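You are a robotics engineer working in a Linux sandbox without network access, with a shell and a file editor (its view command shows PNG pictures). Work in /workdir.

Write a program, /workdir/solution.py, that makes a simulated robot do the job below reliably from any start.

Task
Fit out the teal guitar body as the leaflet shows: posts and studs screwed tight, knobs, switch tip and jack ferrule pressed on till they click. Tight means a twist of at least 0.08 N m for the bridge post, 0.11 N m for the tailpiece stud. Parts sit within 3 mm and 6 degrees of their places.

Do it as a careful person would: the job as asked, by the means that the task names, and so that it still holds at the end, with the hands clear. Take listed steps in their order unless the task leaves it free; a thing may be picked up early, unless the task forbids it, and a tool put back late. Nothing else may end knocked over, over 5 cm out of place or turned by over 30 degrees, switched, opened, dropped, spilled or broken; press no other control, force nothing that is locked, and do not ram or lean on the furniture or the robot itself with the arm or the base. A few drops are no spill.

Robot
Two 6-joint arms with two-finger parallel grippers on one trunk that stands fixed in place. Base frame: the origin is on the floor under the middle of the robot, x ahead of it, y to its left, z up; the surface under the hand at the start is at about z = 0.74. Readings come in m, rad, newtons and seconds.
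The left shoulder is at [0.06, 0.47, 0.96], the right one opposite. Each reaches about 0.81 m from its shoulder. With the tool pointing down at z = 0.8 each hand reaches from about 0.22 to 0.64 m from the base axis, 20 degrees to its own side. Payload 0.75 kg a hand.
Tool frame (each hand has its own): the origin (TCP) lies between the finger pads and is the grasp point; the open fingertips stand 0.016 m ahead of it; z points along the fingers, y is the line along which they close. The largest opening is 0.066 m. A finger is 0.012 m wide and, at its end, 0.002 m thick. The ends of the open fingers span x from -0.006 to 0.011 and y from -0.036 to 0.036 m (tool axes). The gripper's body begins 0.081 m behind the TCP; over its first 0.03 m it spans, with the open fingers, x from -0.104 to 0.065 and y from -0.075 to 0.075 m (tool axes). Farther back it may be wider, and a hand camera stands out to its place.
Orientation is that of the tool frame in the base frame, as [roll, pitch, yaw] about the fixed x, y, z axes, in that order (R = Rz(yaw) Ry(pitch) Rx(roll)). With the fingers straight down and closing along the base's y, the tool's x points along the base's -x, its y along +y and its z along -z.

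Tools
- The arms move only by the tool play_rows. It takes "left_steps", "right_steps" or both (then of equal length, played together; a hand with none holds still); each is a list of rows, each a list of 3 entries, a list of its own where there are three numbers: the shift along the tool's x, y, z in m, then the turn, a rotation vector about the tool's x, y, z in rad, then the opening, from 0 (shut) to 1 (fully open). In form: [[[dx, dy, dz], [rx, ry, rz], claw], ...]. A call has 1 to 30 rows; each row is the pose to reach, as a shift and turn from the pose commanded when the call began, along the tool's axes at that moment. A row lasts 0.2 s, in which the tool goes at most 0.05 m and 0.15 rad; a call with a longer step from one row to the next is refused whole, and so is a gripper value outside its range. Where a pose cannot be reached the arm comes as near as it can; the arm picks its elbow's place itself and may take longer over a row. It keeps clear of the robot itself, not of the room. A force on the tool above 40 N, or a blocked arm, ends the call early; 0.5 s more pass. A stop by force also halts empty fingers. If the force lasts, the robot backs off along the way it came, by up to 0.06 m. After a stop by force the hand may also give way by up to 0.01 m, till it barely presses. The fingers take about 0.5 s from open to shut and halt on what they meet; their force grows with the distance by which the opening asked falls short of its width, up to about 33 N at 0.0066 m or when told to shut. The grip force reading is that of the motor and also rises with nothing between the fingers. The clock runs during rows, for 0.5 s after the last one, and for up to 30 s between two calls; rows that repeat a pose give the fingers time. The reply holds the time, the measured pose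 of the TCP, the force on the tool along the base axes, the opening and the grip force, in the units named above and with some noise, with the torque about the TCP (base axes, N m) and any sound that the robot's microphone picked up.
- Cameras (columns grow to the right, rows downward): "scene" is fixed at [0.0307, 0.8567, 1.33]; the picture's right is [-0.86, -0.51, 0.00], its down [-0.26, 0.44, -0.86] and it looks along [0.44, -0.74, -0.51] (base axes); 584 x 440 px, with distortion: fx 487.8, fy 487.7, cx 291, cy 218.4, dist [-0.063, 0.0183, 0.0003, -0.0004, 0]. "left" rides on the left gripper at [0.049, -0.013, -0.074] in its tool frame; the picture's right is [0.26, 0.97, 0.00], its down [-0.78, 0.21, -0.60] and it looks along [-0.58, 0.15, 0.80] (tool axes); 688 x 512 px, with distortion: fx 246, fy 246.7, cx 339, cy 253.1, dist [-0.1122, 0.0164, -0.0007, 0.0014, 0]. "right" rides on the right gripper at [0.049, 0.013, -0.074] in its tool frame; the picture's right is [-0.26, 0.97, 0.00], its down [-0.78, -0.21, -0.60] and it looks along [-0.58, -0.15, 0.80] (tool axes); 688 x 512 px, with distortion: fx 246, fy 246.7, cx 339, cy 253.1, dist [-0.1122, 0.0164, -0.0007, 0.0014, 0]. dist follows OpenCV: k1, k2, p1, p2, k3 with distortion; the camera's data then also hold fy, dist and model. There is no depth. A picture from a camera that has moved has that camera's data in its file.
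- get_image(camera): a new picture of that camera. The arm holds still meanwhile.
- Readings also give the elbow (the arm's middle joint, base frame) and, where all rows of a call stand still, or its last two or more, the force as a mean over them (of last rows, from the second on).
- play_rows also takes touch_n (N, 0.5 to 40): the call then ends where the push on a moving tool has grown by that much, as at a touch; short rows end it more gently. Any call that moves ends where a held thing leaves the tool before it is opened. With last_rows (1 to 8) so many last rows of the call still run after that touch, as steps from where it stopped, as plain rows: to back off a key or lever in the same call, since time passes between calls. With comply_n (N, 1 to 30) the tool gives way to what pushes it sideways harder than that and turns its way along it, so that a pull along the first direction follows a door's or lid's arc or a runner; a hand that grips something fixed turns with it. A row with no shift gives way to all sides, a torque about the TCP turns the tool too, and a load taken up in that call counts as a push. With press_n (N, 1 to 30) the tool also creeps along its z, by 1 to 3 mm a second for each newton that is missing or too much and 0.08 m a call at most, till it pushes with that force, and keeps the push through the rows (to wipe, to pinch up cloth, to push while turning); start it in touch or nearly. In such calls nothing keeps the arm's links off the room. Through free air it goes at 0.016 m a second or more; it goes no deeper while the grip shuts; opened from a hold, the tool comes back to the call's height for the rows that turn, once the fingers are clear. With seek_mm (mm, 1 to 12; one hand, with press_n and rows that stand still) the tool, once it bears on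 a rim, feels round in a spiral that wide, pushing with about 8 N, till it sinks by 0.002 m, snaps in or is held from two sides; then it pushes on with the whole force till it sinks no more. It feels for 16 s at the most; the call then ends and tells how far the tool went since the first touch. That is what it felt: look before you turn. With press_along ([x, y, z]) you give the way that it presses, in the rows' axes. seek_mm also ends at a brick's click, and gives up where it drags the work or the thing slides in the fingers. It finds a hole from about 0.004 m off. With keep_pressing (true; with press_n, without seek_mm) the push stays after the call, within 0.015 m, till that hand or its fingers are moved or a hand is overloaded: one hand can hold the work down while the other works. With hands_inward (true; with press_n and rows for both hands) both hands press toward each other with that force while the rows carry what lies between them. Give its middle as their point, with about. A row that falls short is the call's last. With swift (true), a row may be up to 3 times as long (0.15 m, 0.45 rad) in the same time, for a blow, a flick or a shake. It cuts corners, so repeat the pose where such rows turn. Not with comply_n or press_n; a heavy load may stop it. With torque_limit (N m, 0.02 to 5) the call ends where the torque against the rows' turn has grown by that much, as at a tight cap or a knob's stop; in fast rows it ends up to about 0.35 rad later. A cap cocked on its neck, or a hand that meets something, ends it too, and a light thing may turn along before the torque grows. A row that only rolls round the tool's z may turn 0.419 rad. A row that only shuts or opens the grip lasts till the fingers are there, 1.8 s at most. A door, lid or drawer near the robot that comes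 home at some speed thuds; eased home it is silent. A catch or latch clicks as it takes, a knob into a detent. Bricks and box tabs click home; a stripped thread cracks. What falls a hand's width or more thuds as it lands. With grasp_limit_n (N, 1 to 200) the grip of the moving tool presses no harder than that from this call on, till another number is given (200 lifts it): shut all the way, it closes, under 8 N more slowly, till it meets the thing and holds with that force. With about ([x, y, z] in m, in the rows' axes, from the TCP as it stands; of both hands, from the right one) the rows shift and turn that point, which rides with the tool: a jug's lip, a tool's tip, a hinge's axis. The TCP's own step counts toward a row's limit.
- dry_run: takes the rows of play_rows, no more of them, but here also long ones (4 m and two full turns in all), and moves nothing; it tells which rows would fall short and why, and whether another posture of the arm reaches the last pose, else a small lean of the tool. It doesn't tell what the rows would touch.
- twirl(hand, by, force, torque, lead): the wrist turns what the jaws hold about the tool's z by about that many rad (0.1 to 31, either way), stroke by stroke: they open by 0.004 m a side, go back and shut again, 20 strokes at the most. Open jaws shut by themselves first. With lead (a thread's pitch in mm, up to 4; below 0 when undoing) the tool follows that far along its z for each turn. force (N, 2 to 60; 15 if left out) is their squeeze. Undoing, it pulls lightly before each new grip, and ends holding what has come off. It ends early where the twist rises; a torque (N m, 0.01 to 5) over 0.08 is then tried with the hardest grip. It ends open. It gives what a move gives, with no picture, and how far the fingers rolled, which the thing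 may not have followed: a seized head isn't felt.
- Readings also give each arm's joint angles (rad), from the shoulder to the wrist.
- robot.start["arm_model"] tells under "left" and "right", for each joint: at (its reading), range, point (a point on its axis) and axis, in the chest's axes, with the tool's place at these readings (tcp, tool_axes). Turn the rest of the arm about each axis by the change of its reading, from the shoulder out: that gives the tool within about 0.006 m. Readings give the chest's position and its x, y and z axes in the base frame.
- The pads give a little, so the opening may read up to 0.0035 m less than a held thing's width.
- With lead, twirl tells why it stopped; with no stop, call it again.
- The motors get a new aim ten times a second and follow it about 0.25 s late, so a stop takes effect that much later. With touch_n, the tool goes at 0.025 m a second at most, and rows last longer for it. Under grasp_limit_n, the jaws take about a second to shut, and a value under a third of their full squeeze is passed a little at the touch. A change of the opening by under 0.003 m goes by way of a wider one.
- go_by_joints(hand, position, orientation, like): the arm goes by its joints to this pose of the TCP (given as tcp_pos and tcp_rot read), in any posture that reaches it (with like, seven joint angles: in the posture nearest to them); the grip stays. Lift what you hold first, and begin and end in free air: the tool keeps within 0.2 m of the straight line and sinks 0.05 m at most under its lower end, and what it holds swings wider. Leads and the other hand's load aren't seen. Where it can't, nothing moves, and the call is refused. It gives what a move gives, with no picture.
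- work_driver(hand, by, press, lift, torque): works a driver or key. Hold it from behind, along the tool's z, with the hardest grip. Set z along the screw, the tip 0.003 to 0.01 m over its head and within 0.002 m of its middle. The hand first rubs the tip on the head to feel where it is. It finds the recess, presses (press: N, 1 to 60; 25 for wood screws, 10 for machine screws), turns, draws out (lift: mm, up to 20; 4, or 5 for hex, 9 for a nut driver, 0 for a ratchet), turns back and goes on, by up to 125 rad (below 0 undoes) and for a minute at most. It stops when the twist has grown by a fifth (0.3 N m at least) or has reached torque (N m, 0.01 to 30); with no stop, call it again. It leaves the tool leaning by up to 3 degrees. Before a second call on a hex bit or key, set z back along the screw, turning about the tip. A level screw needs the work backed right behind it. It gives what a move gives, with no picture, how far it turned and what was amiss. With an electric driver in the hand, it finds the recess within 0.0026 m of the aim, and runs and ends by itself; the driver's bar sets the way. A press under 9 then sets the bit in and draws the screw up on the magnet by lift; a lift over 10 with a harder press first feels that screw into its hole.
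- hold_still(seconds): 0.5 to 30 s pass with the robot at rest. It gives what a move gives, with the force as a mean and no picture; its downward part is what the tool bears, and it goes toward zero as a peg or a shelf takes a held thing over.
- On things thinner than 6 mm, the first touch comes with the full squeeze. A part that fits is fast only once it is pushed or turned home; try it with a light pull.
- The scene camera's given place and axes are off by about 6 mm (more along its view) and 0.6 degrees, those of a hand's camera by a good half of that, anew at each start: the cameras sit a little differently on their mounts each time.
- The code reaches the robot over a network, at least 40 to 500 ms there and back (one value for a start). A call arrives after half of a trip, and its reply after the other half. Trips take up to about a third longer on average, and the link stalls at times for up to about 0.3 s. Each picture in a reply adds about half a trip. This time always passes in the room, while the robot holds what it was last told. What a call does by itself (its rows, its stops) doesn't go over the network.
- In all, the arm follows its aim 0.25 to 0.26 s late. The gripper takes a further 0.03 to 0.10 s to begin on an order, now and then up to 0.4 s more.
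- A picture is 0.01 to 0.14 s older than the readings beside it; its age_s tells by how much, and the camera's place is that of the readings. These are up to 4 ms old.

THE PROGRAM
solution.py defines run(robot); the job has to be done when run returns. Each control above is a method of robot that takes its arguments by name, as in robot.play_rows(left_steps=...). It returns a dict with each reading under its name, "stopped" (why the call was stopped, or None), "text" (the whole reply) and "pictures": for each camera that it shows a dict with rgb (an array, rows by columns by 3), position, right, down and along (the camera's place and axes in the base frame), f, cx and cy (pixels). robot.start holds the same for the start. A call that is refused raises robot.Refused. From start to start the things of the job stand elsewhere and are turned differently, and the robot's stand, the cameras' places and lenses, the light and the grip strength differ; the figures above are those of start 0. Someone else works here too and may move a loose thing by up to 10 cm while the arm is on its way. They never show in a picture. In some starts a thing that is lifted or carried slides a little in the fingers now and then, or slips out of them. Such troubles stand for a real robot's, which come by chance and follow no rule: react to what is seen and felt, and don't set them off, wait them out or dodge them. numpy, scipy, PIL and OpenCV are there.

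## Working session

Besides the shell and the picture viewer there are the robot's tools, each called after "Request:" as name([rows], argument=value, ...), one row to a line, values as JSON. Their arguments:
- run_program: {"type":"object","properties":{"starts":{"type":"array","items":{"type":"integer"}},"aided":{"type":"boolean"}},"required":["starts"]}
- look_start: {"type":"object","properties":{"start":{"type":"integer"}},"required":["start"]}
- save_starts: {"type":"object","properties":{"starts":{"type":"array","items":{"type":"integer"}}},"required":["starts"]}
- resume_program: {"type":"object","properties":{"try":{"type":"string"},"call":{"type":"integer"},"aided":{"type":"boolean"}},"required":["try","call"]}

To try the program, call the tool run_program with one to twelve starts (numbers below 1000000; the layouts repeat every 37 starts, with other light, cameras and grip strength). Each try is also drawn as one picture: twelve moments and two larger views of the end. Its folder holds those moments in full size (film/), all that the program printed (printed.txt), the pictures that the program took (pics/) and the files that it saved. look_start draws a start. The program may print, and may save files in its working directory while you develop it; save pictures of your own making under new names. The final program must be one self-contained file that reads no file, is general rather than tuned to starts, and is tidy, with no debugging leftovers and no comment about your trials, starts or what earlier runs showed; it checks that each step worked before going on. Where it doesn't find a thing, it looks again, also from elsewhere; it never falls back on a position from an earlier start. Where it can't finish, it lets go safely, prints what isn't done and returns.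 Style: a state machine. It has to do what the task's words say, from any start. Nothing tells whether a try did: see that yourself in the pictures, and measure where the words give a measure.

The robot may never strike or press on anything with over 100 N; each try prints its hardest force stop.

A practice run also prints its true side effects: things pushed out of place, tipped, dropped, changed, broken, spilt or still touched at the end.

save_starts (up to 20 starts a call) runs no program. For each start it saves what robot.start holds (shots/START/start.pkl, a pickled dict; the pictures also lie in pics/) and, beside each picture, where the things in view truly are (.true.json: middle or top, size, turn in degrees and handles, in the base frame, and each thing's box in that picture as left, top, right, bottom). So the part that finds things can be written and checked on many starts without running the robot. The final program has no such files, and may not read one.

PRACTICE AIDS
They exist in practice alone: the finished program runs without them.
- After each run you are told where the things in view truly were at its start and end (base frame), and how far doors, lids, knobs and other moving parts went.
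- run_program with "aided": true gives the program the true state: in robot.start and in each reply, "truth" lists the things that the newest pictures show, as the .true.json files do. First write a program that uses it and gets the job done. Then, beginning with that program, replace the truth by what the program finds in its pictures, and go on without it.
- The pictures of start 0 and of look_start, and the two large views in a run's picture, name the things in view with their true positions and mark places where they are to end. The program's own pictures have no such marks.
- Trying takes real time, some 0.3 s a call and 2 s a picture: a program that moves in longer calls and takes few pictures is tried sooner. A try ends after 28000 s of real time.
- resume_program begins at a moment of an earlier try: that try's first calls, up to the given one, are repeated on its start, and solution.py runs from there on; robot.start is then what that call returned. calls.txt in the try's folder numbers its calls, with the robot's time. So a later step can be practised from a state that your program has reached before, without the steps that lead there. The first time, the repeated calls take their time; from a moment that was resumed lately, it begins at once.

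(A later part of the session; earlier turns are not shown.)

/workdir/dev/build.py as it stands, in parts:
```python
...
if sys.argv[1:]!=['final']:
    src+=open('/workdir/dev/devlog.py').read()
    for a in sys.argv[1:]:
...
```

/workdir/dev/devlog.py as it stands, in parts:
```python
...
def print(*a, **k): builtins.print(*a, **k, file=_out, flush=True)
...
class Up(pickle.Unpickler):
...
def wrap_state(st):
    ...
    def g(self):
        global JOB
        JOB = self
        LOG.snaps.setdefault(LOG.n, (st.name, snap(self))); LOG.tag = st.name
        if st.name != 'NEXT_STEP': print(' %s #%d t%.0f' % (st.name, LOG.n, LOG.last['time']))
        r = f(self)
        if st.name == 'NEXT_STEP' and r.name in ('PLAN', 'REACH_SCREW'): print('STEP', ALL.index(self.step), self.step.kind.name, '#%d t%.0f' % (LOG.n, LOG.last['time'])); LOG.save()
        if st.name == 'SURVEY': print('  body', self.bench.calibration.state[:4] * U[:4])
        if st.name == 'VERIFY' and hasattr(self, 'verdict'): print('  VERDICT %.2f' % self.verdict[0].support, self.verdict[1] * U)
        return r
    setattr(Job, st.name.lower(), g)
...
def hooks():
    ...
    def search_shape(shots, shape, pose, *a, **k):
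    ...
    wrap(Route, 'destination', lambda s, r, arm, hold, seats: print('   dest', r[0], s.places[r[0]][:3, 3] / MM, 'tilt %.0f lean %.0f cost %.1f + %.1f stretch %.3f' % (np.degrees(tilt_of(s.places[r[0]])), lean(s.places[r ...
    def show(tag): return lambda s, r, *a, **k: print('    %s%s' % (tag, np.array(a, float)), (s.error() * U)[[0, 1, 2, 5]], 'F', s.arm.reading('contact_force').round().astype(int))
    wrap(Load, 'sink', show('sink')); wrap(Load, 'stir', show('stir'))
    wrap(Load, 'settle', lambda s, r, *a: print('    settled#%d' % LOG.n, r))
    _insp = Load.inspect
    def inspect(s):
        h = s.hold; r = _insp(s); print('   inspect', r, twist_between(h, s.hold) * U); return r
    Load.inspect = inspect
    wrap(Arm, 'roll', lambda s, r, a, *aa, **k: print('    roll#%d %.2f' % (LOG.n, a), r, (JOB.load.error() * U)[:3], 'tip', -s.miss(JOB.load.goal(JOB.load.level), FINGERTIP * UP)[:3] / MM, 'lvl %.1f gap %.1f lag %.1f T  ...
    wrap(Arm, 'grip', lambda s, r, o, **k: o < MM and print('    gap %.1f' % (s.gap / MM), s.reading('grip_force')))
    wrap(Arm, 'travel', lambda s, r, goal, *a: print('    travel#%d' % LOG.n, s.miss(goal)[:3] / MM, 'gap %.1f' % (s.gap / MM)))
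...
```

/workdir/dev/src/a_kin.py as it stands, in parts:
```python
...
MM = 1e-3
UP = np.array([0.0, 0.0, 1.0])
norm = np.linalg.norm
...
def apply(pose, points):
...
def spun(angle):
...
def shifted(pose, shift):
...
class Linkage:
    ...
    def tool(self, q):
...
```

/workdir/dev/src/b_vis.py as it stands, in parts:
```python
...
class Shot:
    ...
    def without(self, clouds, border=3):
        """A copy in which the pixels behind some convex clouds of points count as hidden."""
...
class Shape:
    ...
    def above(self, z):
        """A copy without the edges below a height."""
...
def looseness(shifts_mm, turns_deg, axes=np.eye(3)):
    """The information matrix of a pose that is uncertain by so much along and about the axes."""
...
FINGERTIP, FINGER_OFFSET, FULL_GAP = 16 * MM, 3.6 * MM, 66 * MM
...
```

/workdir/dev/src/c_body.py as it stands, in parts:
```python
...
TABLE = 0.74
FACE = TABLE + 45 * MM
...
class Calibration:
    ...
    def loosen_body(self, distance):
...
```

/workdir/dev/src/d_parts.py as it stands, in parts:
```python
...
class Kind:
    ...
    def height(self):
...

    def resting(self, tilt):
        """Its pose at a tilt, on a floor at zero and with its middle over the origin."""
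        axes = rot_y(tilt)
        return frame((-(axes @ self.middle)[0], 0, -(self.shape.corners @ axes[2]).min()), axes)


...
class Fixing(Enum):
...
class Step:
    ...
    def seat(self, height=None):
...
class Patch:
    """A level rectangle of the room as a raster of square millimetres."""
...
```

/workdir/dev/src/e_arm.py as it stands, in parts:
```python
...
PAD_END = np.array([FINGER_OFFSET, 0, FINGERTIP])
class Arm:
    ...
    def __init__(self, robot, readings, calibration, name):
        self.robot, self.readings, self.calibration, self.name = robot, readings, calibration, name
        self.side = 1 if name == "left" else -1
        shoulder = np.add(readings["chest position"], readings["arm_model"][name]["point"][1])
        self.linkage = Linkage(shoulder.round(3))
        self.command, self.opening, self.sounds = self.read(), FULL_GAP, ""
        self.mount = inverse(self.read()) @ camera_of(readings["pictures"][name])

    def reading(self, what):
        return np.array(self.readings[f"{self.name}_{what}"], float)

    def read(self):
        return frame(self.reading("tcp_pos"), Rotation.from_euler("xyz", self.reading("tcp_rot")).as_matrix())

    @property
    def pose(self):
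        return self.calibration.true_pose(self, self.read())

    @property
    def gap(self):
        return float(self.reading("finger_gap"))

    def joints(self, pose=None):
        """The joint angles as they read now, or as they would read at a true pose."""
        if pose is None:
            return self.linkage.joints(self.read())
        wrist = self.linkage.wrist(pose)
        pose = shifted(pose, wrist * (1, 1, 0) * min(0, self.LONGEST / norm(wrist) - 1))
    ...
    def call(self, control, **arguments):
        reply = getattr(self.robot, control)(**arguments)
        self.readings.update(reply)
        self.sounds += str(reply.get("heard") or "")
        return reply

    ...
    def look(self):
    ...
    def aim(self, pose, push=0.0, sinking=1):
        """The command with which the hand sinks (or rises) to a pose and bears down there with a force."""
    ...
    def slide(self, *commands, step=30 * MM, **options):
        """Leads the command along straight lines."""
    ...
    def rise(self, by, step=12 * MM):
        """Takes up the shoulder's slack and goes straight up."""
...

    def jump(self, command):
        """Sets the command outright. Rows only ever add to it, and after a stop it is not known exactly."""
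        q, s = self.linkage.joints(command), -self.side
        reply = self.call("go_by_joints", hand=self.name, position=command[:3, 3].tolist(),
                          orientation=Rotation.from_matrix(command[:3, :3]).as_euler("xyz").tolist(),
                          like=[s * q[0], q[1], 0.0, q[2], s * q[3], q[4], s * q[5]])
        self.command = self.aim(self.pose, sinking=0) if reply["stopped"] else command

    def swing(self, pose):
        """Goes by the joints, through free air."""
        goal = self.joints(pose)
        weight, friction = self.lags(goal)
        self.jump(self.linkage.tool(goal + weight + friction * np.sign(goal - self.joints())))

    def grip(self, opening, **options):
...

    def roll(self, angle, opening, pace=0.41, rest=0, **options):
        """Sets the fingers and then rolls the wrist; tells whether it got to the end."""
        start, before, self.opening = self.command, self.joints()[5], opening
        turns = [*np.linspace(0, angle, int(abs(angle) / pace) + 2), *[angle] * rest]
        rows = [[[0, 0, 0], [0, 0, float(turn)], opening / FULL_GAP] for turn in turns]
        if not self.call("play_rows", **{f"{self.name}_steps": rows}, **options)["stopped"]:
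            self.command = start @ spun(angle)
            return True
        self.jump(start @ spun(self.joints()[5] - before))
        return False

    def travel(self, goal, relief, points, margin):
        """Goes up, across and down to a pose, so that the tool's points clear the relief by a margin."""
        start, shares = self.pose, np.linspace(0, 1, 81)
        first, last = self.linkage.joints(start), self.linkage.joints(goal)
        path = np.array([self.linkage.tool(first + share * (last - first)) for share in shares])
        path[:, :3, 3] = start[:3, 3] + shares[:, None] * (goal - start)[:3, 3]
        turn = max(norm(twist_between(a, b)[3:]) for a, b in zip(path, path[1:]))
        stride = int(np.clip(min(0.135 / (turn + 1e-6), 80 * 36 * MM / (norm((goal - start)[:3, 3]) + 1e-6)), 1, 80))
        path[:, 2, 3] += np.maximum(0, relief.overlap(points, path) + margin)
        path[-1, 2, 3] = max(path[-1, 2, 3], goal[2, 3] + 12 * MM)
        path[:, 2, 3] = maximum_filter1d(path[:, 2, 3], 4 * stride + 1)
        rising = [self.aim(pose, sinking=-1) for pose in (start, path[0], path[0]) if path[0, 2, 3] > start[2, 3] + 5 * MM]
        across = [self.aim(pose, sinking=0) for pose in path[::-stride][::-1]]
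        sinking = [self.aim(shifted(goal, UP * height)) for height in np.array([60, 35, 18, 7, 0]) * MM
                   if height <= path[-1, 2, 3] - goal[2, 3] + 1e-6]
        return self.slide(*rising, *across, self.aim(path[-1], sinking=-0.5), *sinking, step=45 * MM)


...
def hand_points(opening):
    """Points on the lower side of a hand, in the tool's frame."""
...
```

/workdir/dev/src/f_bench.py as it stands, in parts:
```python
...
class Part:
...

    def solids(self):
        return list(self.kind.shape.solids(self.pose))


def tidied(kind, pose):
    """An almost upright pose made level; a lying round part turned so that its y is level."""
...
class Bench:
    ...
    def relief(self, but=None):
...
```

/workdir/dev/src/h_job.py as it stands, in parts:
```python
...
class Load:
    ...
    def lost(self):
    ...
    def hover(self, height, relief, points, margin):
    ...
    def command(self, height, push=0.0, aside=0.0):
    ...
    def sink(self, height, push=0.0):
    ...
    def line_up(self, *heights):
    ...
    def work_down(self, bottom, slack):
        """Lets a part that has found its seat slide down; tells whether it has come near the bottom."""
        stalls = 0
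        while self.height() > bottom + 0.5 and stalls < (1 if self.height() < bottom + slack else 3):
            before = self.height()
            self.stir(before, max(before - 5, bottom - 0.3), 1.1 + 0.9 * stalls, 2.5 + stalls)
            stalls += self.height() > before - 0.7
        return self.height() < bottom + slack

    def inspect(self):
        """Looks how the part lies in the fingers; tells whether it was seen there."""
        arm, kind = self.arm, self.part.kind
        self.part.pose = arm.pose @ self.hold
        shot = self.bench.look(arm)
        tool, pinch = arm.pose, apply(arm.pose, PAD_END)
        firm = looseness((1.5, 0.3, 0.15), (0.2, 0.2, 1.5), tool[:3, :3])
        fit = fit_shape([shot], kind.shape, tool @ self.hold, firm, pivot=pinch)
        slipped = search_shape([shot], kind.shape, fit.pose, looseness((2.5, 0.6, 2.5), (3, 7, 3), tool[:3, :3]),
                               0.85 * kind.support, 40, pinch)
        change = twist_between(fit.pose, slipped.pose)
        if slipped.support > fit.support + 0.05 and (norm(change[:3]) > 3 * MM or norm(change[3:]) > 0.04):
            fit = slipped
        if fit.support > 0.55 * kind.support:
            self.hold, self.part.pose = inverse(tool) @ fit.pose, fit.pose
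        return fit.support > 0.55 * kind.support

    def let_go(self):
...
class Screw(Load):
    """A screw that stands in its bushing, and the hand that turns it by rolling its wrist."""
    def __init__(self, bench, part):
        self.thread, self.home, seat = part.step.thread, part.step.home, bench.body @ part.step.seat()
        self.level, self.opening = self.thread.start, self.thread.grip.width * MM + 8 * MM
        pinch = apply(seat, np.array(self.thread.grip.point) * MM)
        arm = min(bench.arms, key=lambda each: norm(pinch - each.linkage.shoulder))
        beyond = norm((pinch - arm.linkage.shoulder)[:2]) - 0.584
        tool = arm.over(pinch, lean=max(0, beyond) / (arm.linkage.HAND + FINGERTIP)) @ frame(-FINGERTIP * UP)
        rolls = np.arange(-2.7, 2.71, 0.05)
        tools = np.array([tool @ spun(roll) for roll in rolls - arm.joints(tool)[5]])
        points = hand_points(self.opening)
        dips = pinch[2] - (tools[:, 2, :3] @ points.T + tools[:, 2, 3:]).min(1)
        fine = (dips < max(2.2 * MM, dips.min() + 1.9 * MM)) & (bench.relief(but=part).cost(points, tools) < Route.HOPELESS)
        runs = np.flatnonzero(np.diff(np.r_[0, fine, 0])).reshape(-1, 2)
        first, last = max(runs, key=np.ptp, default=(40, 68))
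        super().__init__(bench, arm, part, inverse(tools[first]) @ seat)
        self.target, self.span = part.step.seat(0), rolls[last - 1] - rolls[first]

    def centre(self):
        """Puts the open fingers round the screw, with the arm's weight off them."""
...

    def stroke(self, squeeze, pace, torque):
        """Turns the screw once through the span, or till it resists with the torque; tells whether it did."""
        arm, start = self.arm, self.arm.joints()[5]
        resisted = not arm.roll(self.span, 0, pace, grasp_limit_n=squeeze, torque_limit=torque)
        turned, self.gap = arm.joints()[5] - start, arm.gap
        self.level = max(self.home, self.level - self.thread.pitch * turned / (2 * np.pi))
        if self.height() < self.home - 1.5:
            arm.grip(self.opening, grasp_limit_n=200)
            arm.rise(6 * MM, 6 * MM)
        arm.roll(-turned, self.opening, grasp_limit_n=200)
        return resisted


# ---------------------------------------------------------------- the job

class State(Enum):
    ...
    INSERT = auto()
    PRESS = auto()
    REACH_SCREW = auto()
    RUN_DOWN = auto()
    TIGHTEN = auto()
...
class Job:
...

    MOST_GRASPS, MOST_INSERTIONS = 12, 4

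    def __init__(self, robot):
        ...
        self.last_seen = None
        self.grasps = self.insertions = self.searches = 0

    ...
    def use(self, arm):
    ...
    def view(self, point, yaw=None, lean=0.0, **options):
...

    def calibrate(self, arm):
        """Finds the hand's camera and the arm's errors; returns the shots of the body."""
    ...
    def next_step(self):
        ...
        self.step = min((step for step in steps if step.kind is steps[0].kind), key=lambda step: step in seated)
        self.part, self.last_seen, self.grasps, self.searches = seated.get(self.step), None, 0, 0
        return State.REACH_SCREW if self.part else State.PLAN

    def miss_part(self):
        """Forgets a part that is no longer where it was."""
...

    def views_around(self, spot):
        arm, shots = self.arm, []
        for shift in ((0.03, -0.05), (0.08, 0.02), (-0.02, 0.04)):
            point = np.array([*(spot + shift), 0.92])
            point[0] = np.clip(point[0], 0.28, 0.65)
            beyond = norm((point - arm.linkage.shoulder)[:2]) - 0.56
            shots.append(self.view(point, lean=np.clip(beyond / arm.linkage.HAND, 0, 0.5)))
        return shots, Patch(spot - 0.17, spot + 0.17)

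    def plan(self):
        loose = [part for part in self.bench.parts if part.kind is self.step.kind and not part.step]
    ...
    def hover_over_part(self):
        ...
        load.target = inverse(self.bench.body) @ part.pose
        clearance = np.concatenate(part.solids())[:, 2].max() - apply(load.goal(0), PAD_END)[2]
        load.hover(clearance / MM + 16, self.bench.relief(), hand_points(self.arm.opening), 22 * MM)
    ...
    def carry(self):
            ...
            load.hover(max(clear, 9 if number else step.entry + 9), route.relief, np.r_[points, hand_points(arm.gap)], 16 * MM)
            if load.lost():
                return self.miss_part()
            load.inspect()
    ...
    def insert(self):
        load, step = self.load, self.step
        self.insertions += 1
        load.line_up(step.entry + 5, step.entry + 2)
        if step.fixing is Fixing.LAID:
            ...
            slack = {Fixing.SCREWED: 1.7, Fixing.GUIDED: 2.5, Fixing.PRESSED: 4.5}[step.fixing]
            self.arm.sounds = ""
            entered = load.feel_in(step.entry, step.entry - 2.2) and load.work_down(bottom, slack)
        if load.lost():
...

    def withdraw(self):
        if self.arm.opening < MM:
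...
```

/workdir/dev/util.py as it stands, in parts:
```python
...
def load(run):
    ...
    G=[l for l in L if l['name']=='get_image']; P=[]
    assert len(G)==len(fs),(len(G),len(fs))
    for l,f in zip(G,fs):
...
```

View /tmp/a.png

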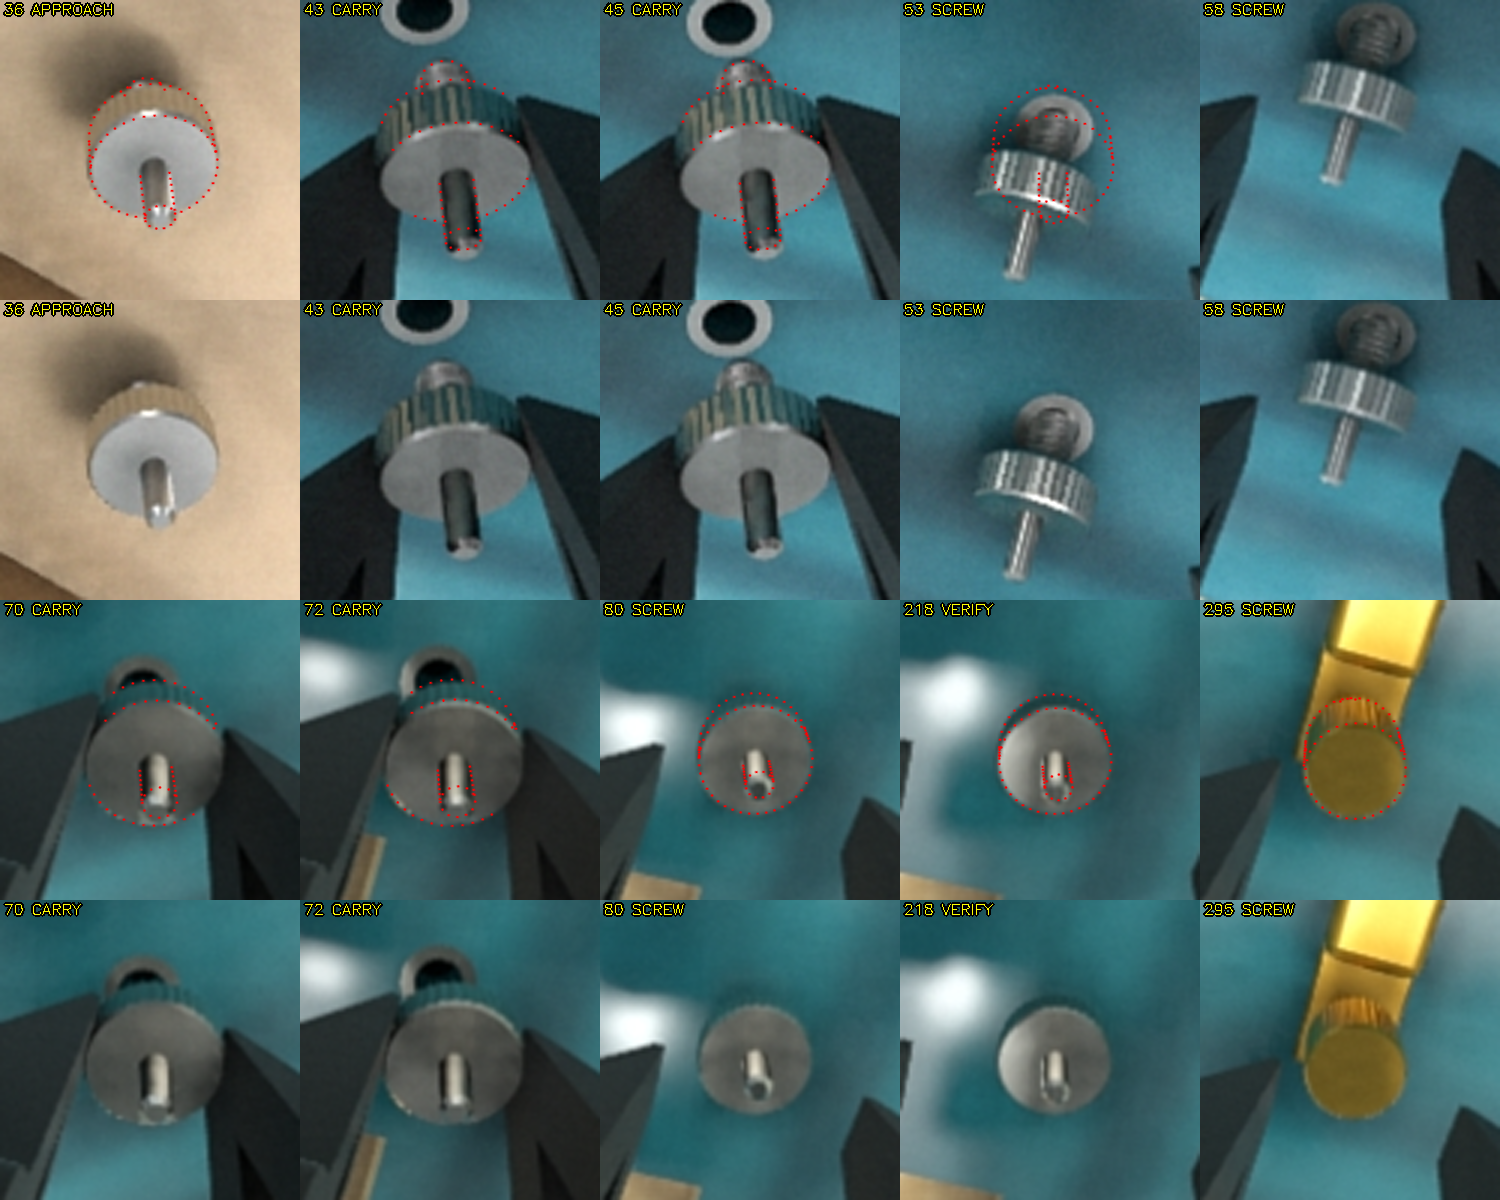

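```bash
cd /workdir/dev && sed -i 's/    assert len(G)==len(fs),(len(G),len(fs))/    fs=fs[len(fs)-len(G):] if L[0]["n"]>1 else fs/' util.py && sed -i 's/if L\[0\]\["n"\]>1/if L[0].get("n",1)>1/' util.py && rm /tmp/a.png && python3 /tmp/tp.py
```

```text
['427 14 yaw-90', '484 73 yaw-90', '500 26 yaw-90', '502 22 yaw-90', '511 20 yaw-90']
```

View /tmp/a.png

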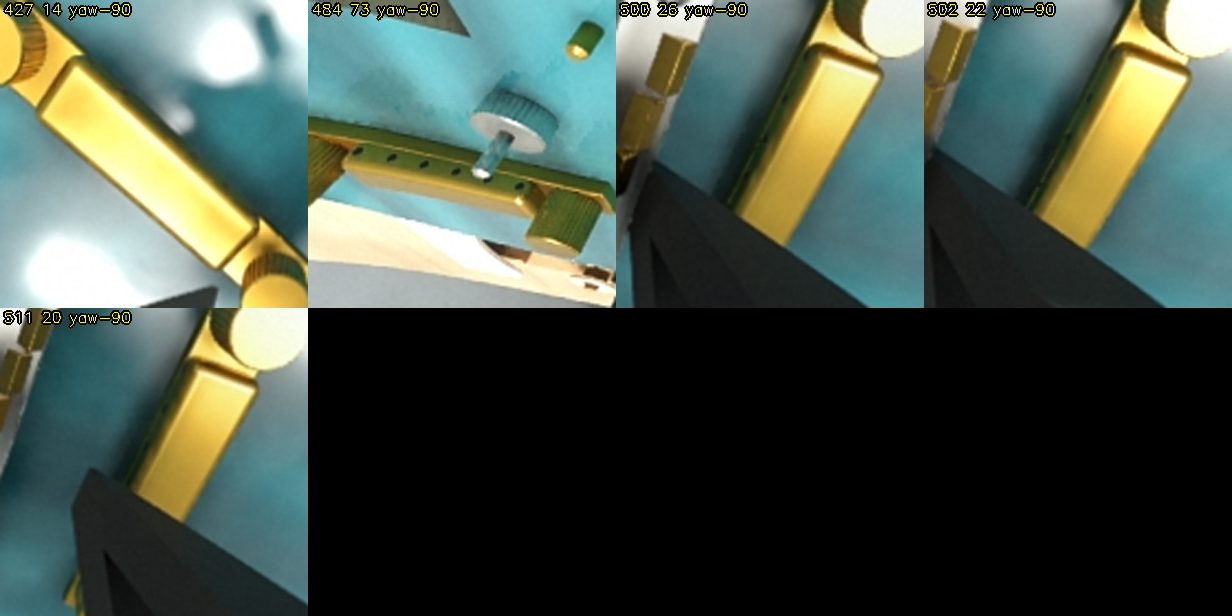

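```bash
cd /workdir/dev; python3 - <<'E'
import pickle,glob
for f in sorted(glob.glob('/workdir/runs/01[3-6]*/log.pkl')):
    L=pickle.load(open(f,'rb'))
    print(f.split('/')[3],[(l.get('n'),l['tag'][:4],l['name'][:3],l['reply']['heard']) for l in L if l['reply'].get('heard')])
print([k for k in [l for l in L if l['name']=='get_image'][0]['reply']])
E
```

```text
013_start1 []
013_start2 []
013_start3 []
013_start5 []
013_start8 []
014_start1 [(87, 'PRES', 'pla', 'snap'), (185, 'INSE', 'pla', 'snap'), (217, 'INSE', 'pla', 'snap'), (245, 'INSE', 'pla', 'snap'), (281, 'INSE', 'pla', 'snap'), (311, 'INSE', 'pla', 'snap')]
014_start3 [(102, 'PRES', 'pla', 'snap'), (224, 'INSE', 'pla', 'snap'), (268, 'INSE', 'pla', 'snap'), (304, 'INSE', 'pla', 'snap'), (344, 'INSE', 'pla', 'snap'), (381, 'INSE', 'pla', 'snap')]
014_start5 []
014_start8 []
015_start3 []
015_start5 []
016_start5 []
['stopped', 'text', 'taken', 'truth', 'pictures']
```

```bash
cd /workdir/dev && cp -r src old/src_016 && python3 - <<'E'
p='src/e_arm.py'; s=open(p).read()
s=s.replace('''        self.command, self.opening, self.sounds = self.read(), FULL_GAP, ""
''','''        self.command, self.opening, self.clicked = self.read(), FULL_GAP, False
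''')
s=s.replace('''        self.sounds += str(reply.get("heard") or "")
''','''        heard = str(reply.get("heard"))
        self.clicked = (self.clicked or "snap" in heard) and heard.rfind("pop") <= heard.rfind("snap")
''')
old=s[s.index('    def roll(self'):s.index('    def travel(self')]
s=s.replace(old,'''    def roll(self, angle, opening, pace=0.41, **options):
        """Sets the fingers and then rolls the wrist; tells why it stopped early, if it did."""
        start, before, self.opening = self.command, self.joints()[5], opening
        turns = np.linspace(0, angle, min(30, int(abs(angle) / pace) + 2))
        rows = [[[0, 0, 0], [0, 0, float(turn)], opening / FULL_GAP] for turn in turns]
        stop = self.call("play_rows", **{f"{self.name}_steps": rows}, **options)["stopped"]
        self.command = start @ spun(self.joints()[5] - before if stop else angle)
        if stop:
            self.jump(self.command)
        return stop or ""

''')
old=s[s.index('    def jump(self'):s.index('    def swing(self')]
s=s.replace(old,'''    def jump(self, command):
        """Sets the command outright. Rows only ever add to it, and after a stop it is not known exactly."""
        q, s = self.linkage.joints(command), -self.side
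        try:
            done = not self.call("go_by_joints", hand=self.name, position=command[:3, 3].tolist(),
                                 orientation=Rotation.from_matrix(command[:3, :3]).as_euler("xyz").tolist(),
                                 like=[s * q[0], q[1], 0.0, q[2], s * q[3], q[4], s * q[5]])["stopped"]
        except self.robot.Refused:
            done = False
        self.command = command if done else self.aim(self.pose, sinking=0)
        return done

''')
s=s.replace('''        self.jump(self.linkage.tool(goal + weight + friction * np.sign(goal - self.joints())))
''','''        command = self.linkage.tool(goal + weight + friction * np.sign(goal - self.joints()))
        return self.jump(command) or self.slide(command) and self.jump(command)
''')
open(p,'w').write(s)

p='src/f_bench.py'; s=open(p).read()
s=s.rstrip('\n')+'''

    def examine(self, shots, part):
        """The fit of a part where it should sit, and its best fit round about."""
        kind, others = part.kind, [solid for solid in self.solids(but=part) if solid[:, 2].max() > part.top + 3 * MM]
        shape = kind.shape.above((FACE - part.pose[2, 3]) / MM - 0.5)
        shots = [shot.without(others, 1) for shot in shots]
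        return (search_shape(shots, shape, part.pose, looseness((0.6, 0.6, 1), 0.7), kind.support, 4, part.middle),
                search_shape(shots, shape, part.pose, looseness((2.5, 2.5, 4), 6), kind.support, 25, part.middle))


'''
s=s.replace('''    def solids(self):
        return list(''','''    @property
    def top(self):
        return np.concatenate(self.solids())[:, 2].max()

    def solids(self):
        return list(''')
open(p,'w').write(s)

p='src/h_job.py'; s=open(p).read()
s=s.replace("looseness((2.5, 0.6, 2.5), (3, 7, 3), tool[:3, :3])","looseness((2.5, 0.5, 2.5), (0.7, 7, 2), tool[:3, :3])")
s=s.replace('''            stalls += self.height() > before - 0.7
        return self.height() < bottom + slack''','''            stalls += self.height() > before - 0.7 or self.arm.clicked
        return self.height() < bottom + slack''')
s=s.replace("clearance = np.concatenate(part.solids())[:, 2].max() - apply","clearance = part.top - apply")
s=s.replace('''        self.level, self.opening = self.thread.start, self.thread.grip.width * MM + 8 * MM
''','''        self.level, self.opening = (part.pose - bench.body)[2, 3] / MM, self.thread.grip.width * MM + 8 * MM
        self.turns_left, self.proofs, self.misses = (self.level - self.home) / self.thread.pitch + 3, 0, 0
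''')
old=s[s.index('    def stroke(self'):s.index('# ---------------------------------------------------------------- the job')]
s=s.replace(old,'''    def stroke(self, angle, pace, squeeze, torque):
        """Turns the screw by an angle, or till it resists with the torque; tells whether it did."""
        arm, start = self.arm, self.arm.joints()[5]
        stop = arm.roll(min(angle, self.span), 0, pace, grasp_limit_n=squeeze, torque_limit=torque)
        turned, self.gap = arm.joints()[5] - start, arm.gap
        self.turns_left -= turned / (2 * np.pi)
        self.level = max(self.home, self.level - self.gripped() * self.thread.pitch * turned / (2 * np.pi))
        self.part.pose = self.bench.body @ self.part.step.seat(self.level)
        if self.height() < self.home - 1.5:
            arm.grip(self.opening, grasp_limit_n=200)
            arm.rise(6 * MM, 6 * MM)
        arm.roll(-turned, self.opening, grasp_limit_n=200)
        return "torque" in stop and self.gripped()

    def gripped(self):
        return abs(self.gap / MM - self.thread.grip.width) < 5


''')
s=s.replace('''    PRESS = auto()
''','''    PRESS = auto()
    PUSH_HOME = auto()
''')
s=s.replace('''    MOST_GRASPS, MOST_INSERTIONS = 12, 4
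''','''    MOST_GRASPS, MOST_INSERTIONS, MOST_FASTENINGS = 12, 4, 4
''')
s=s.replace("self.grasps = self.insertions = self.searches = 0","self.grasps = self.insertions = self.fastenings = self.searches = 0")
s=s.replace('''        self.part, self.last_seen, self.grasps, self.searches = seated.get(self.step), None, 0, 0
''','''        self.part, self.last_seen = seated.get(self.step), None
        self.grasps = self.fastenings = self.searches = 0
''')
s=s.replace('''            self.arm.sounds = ""
''','')
s=s.replace('''        self.insertions += 1
''','''        self.insertions, self.arm.clicked = self.insertions + 1, False
''')
old=s[s.index('''        if load.lost():
            return State.VERIFY'''):s.index('    def withdraw(self')]
s=s.replace(old,'''        if not entered and not load.lost():
            self.arm.rise((step.entry + 12 - load.height()) * MM, 6 * MM)
            return State.CARRY
        return State.PRESS if step.fixing is Fixing.PRESSED and not load.lost() else self.leave_in_seat()

    def leave_in_seat(self):
        step = self.step
        self.load.let_go()
        self.part.pose = self.bench.body @ step.seat(step.thread and step.thread.start)
        self.part.fast = self.arm.clicked or step.fixing in (Fixing.LAID, Fixing.GUIDED)
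        return State.VERIFY

    def press(self):
        """Presses the part on as it is held, no harder than the fingers can bear."""
        for push in (6, 9, 12):
            if not self.arm.clicked:
                self.load.sink(self.load.height() - 0.5, push)
        return self.leave_in_seat()

    def push_home(self):
        """Presses on the part's top with the shut fingertips till it clicks."""
        arm, load, step = self.arm, self.load, self.step
        load.hold = shifted(load.hold, PAD_END - apply(load.hold, step.kind.height * UP))
        arm.grip(0)
        load.hover(step.home + 14, self.bench.relief(), hand_points(0), 10 * MM)
        load.line_up(step.home + 8, step.home + 5)
        for push in (2, 7, 12, 18, 24):
            if not arm.clicked:
                load.sink(min(load.height(), step.home) - 0.5, push)
        arm.rise(30 * MM)
        self.part.fast = arm.clicked
        return State.VERIFY

    def reach_screw(self):
        self.load = screw = Screw(self.bench, self.part)
        self.use(screw.arm)
        screw.arm.opening = screw.opening
        screw.hover(screw.level + 24, self.bench.relief(), hand_points(screw.opening), 16 * MM)
        self.bench.look(screw.arm)
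        return State.RUN_DOWN

    def run_down(self):
        """One long stroke with a light grip."""
        screw = self.load
        screw.centre()
        resisted = screw.stroke(2 * np.pi, 0.41, 15, 0.07)
        if not screw.gripped() or screw.misses > 4:
            return self.leave_screw()
        return State.TIGHTEN if resisted or screw.turns_left < 0 else State.RUN_DOWN

    def tighten(self):
        """One slow stroke with a hard grip. A screw is tight when it has twice resisted with more than its due."""
        screw, tight = self.load, self.step.thread.torque
        screw.centre()
        if screw.stroke(0.5, 0.025, 300 * tight, tight + max(0.02, 0.05 - 0.01 * screw.misses)):
            screw.proofs += 1
            return self.leave_screw() if screw.proofs == 2 else State.TIGHTEN
        screw.misses += 1
        return State.RUN_DOWN

    def leave_screw(self):
        self.arm.rise(30 * MM)
        self.part.fast = self.load.proofs == 2
        if self.part.fast:
            self.part.pose = self.bench.body @ self.step.seat()
        return State.VERIFY

    def verify(self):
        """Looks whether the part sits in its place, if need be from three sides."""
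        arm, bench, part, kind = self.arm, self.bench, self.part, self.step.kind
        arm.grip(kind.grips[0].width * MM + 26 * MM)
        bench.calibration.loosen_body(1 * MM)
        shots = [bench.look(arm)]
        for turn in (-1.2, 1.2, 0):
            seated, best = bench.examine(shots, part)
            askew = kind.distance(seated.pose, best.pose) > 4 * MM and best.support > seated.support + 0.1
            if seated.support > (0.55 if len(shots) == 3 else 0.72) * kind.support and not askew:
                return self.fasten()
            if turn:
                shots.append(self.view_of(part.middle, 0.06, turn))
        part.step, part.fast = None, False
        if best.support < 0.8 * kind.support:
            return self.miss_part()
        part.pose = tidied(kind, best.pose)
        return State.PLAN

    def fasten(self):
        """Goes on from a part that sits in its place."""
        part, step = self.part, self.step
        newly, part.step, self.fastenings = part.step is None, step, self.fastenings + 1
        if part.fast or newly and step.thread:
            return State.NEXT_STEP
        if self.fastenings > self.MOST_FASTENINGS:
            print(f"The {step.kind.name} is in its place but could not be made fast.")
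            return State.WITHDRAW
        return State.REACH_SCREW if step.thread else State.PUSH_HOME

''')
s=s.replace('''    def calibrate(self, arm):''','''    def view_of(self, spot, height, yaw=None):
        """A shot from over a spot, with the hand leaning as far as the reach demands."""
        arm, point = self.arm, spot + height * UP
        beyond = norm((point - arm.linkage.shoulder)[:2]) - 0.56
        arm.rise(max(0, min(point[2], FACE + 90 * MM) - arm.pose[2, 3]), 30 * MM)
        return self.view(point, yaw, np.clip(beyond / arm.linkage.HAND, 0, 0.6))

    def calibrate(self, arm):''')
old=s[s.index('    def views_around(self'):s.index('    def plan(self')]
s=s.replace(old,'''    def views_around(self, spot):
        x, y = spot
        shots = [self.view_of((np.clip(x + dx, 0.28, 0.65), y + dy, TABLE), 0.18)
                 for dx, dy in ((0.03, -0.05), (0.08, 0.02), (-0.02, 0.04))]
        return shots, Patch(spot - 0.17, spot + 0.17)

''')
open(p,'w').write(s)

p='src/d_parts.py'; s=open(p).read()
s=s.replace('''    def resting(self, tilt):''','''    def distance(self, first, second):
        """How far its points move at the most from one pose to another."""
        return norm(apply(first, self.shape.corners) - apply(second, self.shape.corners), axis=1).max()

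    def resting(self, tilt):''')
open(p,'w').write(s)

p='devlog.py'; s=open(p).read()
s=s.replace('''        if st.name == 'VERIFY' and hasattr(self, 'verdict'): print('  VERDICT %.2f' % self.verdict[0].support, self.verdict[1] * U)
''','')
s=s.replace("% (LOG.n, a), r, (JOB","% (LOG.n, a), not r, (JOB")
open(p,'w').write(s)
E
python3 build.py
```

```text
(no output)
```

Request:
run_program(starts=[1,3,4], aided=true)

```text
start 1: the program ran to its end; ended at 802 s after 466 calls; force stops 0; side effects: none; picture: runs/017_start1/film.png
truly, at the start (base frame, m): neck pickup middle [0.297, -0.235, 0.752], turned 84.0 degrees; pickup ring middle [0.463, -0.239, 0.744], turned 95.0 degrees; bridge pickup middle [0.346, -0.377, 0.752], turned -130.0 degrees; pickup ring middle [0.594, -0.491, 0.744], turned 118.0 degrees; guitar bridge middle [0.48, -0.307, 0.746], turned 89.0 degrees; tailpiece middle [0.461, -0.4, 0.746], turned -84.0 degrees; white pickguard middle [0.573, 0.375, 0.758], turned -90.0 degrees; switch washer middle [0.498, 0.43, 0.757], turned -90.0 degrees; bridge post middle [0.681, -0.251, 0.754], turned -51.0 degrees; tailpiece stud middle [0.684, -0.434, 0.755], turned 138.0 degrees; bridge post middle [0.643, -0.366, 0.754], turned -3.0 degrees; tailpiece stud middle [0.474, -0.353, 0.755], turned -178.0 degrees; volume knob middle [0.638, 0.322, 0.747], turned -92.0 degrees; volume knob middle [0.544, 0.521, 0.747], turned 54.0 degrees; tone knob middle [0.406, 0.32, 0.747], turned -138.0 degrees; tone knob middle [0.401, 0.46, 0.747], turned 130.0 degrees
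truly, at the end (base frame, m): neck pickup middle [0.297, -0.235, 0.752], turned 84.0 degrees; pickup ring middle [0.463, -0.239, 0.744], turned 95.0 degrees; bridge pickup middle [0.346, -0.377, 0.752], turned -130.0 degrees; pickup ring middle [0.594, -0.491, 0.744], turned 118.0 degrees; guitar bridge middle [0.48, -0.307, 0.746], turned 89.0 degrees; tailpiece middle [0.463, 0.129, 0.79], turned 90.0 degrees; white pickguard middle [0.573, 0.375, 0.758], turned -90.0 degrees; switch washer middle [0.498, 0.43, 0.757], turned -90.0 degrees; bridge post middle [0.5, 0.081, 0.788], turned -49.0 degrees; bridge post middle [0.426, 0.081, 0.788], turned 44.0 degrees; tailpiece stud middle [0.503, 0.129, 0.788], turned -101.0 degrees; volume knob middle [0.638, 0.322, 0.747], turned -92.0 degrees; volume knob middle [0.544, 0.521, 0.747], turned 54.0 degrees; tone knob middle [0.406, 0.32, 0.747], turned -138.0 degrees; tone knob middle [0.401, 0.46, 0.747], turned 130.0 degrees; switch tip middle [0.626, 0.359, 0.749], turned 130.0 degrees
calls 466 pics 69 sim 802 wall 664 cpu 55 left [3, 4, 5, 6, 7, 8, 9, 10, 11, 12, 13, 14, 15, 16, 17]

start 3: the program ran to its end; ended at 1341 s after 852 calls; force stops 0; side effects: none; picture: runs/017_start3/film.png
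truly, at the start (base frame, m): neck pickup middle [0.365, -0.327, 0.752], turned 101.0 degrees; pickup ring middle [0.681, -0.279, 0.744], turned 86.0 degrees; bridge pickup middle [0.379, -0.526, 0.752], turned 79.0 degrees; pickup ring middle [0.476, -0.389, 0.744], turned 104.0 degrees; guitar bridge middle [0.347, -0.436, 0.746], turned 55.0 degrees; tailpiece middle [0.522, -0.51, 0.746], turned -141.0 degrees; white pickguard middle [0.576, 0.306, 0.758], turned -89.0 degrees; switch washer middle [0.499, 0.36, 0.757], turned -89.0 degrees; bridge post middle [0.637, -0.331, 0.754], turned -84.0 degrees; tailpiece stud middle [0.73, -0.455, 0.755], turned -171.0 degrees; bridge post middle [0.521, -0.288, 0.754], turned 129.0 degrees; tailpiece stud middle [0.449, -0.303, 0.755], turned -88.0 degrees; volume knob middle [0.313, 0.229, 0.747], turned 102.0 degrees; volume knob middle [0.361, 0.295, 0.747], turned 141.0 degrees; tone knob middle [0.406, 0.293, 0.747], turned 172.0 degrees; tone knob middle [0.374, 0.346, 0.747], turned -26.0 degrees
truly, at the end (base frame, m): neck pickup middle [0.462, -0.11, 0.782], turned 90.0 degrees; pickup ring middle [0.462, -0.024, 0.788], turned 91.0 degrees; bridge pickup middle [0.462, -0.025, 0.782], turned -89.0 degrees; pickup ring middle [0.463, -0.11, 0.788], turned 90.0 degrees; guitar bridge middle [0.462, 0.028, 0.798], turned -90.0 degrees; tailpiece middle [0.462, 0.076, 0.79], turned 91.0 degrees; white pickguard middle [0.39, -0.078, 0.785], turned -90.0 degrees; switch washer middle [0.547, -0.16, 0.785], turned -177.0 degrees; bridge post middle [0.425, 0.028, 0.788], turned -34.0 degrees; tailpiece stud middle [0.421, 0.076, 0.788], turned -123.0 degrees; tailpiece stud middle [0.503, 0.076, 0.788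], turned 22.0 degrees; volume knob middle [0.372, 0.035, 0.794], turned 90.0 degrees; volume knob middle [0.332, 0.065, 0.794], turned 111.0 degrees; tone knob middle [0.377, 0.108, 0.794], turned 158.0 degrees; tone knob middle [0.337, 0.126, 0.794], turned -56.0 degrees; switch tip middle [0.547, -0.159, 0.8], turned -78.0 degrees
calls 852 pics 132 sim 1341 wall 1444 cpu 76 left []

start 4: the program ran to its end; ended at 1276 s after 767 calls; force stops 0; side effects: none; picture: runs/017_start4/film.png
truly, at the start (base frame, m): neck pickup middle [0.344, -0.262, 0.752], turned 166.0 degrees; pickup ring middle [0.72, -0.303, 0.744], turned -125.0 degrees; bridge pickup middle [0.326, -0.396, 0.752], turned -4.0 degrees; pickup ring middle [0.46, -0.321, 0.744], turned -179.0 degrees; guitar bridge middle [0.444, -0.424, 0.746], turned -40.0 degrees; tailpiece middle [0.658, -0.432, 0.746], turned -90.0 degrees; white pickguard middle [0.568, 0.344, 0.758], turned -91.0 degrees; switch washer middle [0.494, 0.401, 0.757], turned -91.0 degrees; bridge post middle [0.284, -0.222, 0.754], turned -4.0 degrees; tailpiece stud middle [0.521, -0.247, 0.755], turned 97.0 degrees; bridge post middle [0.282, -0.276, 0.754], turned 26.0 degrees; tailpiece stud middle [0.512, -0.379, 0.755], turned -120.0 degrees; volume knob middle [0.311, 0.296, 0.747], turned -23.0 degrees; volume knob middle [0.35, 0.517, 0.747], turned -33.0 degrees; tone knob middle [0.524, 0.518, 0.747], turned 56.0 degrees; tone knob middle [0.276, 0.437, 0.747], turned 140.0 degrees
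truly, at the end (base frame, m): neck pickup middle [0.462, -0.06, 0.782], turned 90.0 degrees; pickup ring middle [0.462, -0.06, 0.788], turned -90.0 degrees; bridge pickup middle [0.462, 0.025, 0.782], turned 90.0 degrees; pickup ring middle [0.463, 0.026, 0.788], turned -90.0 degrees; guitar bridge middle [0.462, 0.08, 0.798], turned 90.0 degrees; tailpiece middle [0.461, 0.127, 0.79], turned 90.0 degrees; white pickguard middle [0.39, -0.027, 0.785], turned -90.0 degrees; switch washer middle [0.547, -0.109, 0.785], turned -173.0 degrees; tailpiece stud middle [0.503, 0.127, 0.788], turned 177.0 degrees; bridge post middle [0.425, 0.079, 0.788], turned -21.0 degrees; tailpiece stud middle [0.421, 0.127, 0.788], turned -26.0 degrees; volume knob middle [0.372, 0.086, 0.794], turned -37.0 degrees; volume knob middle [0.332, 0.116, 0.794], turned -110.0 degrees; tone knob middle [0.337, 0.177, 0.794], turned 9.0 degrees; tone knob middle [0.377, 0.159, 0.794], turned 111.0 degrees; switch tip middle [0.547, -0.109, 0.8], turned -66.0 degrees
calls 767 pics 108 sim 1276 wall 1359 cpu 69 left []
```

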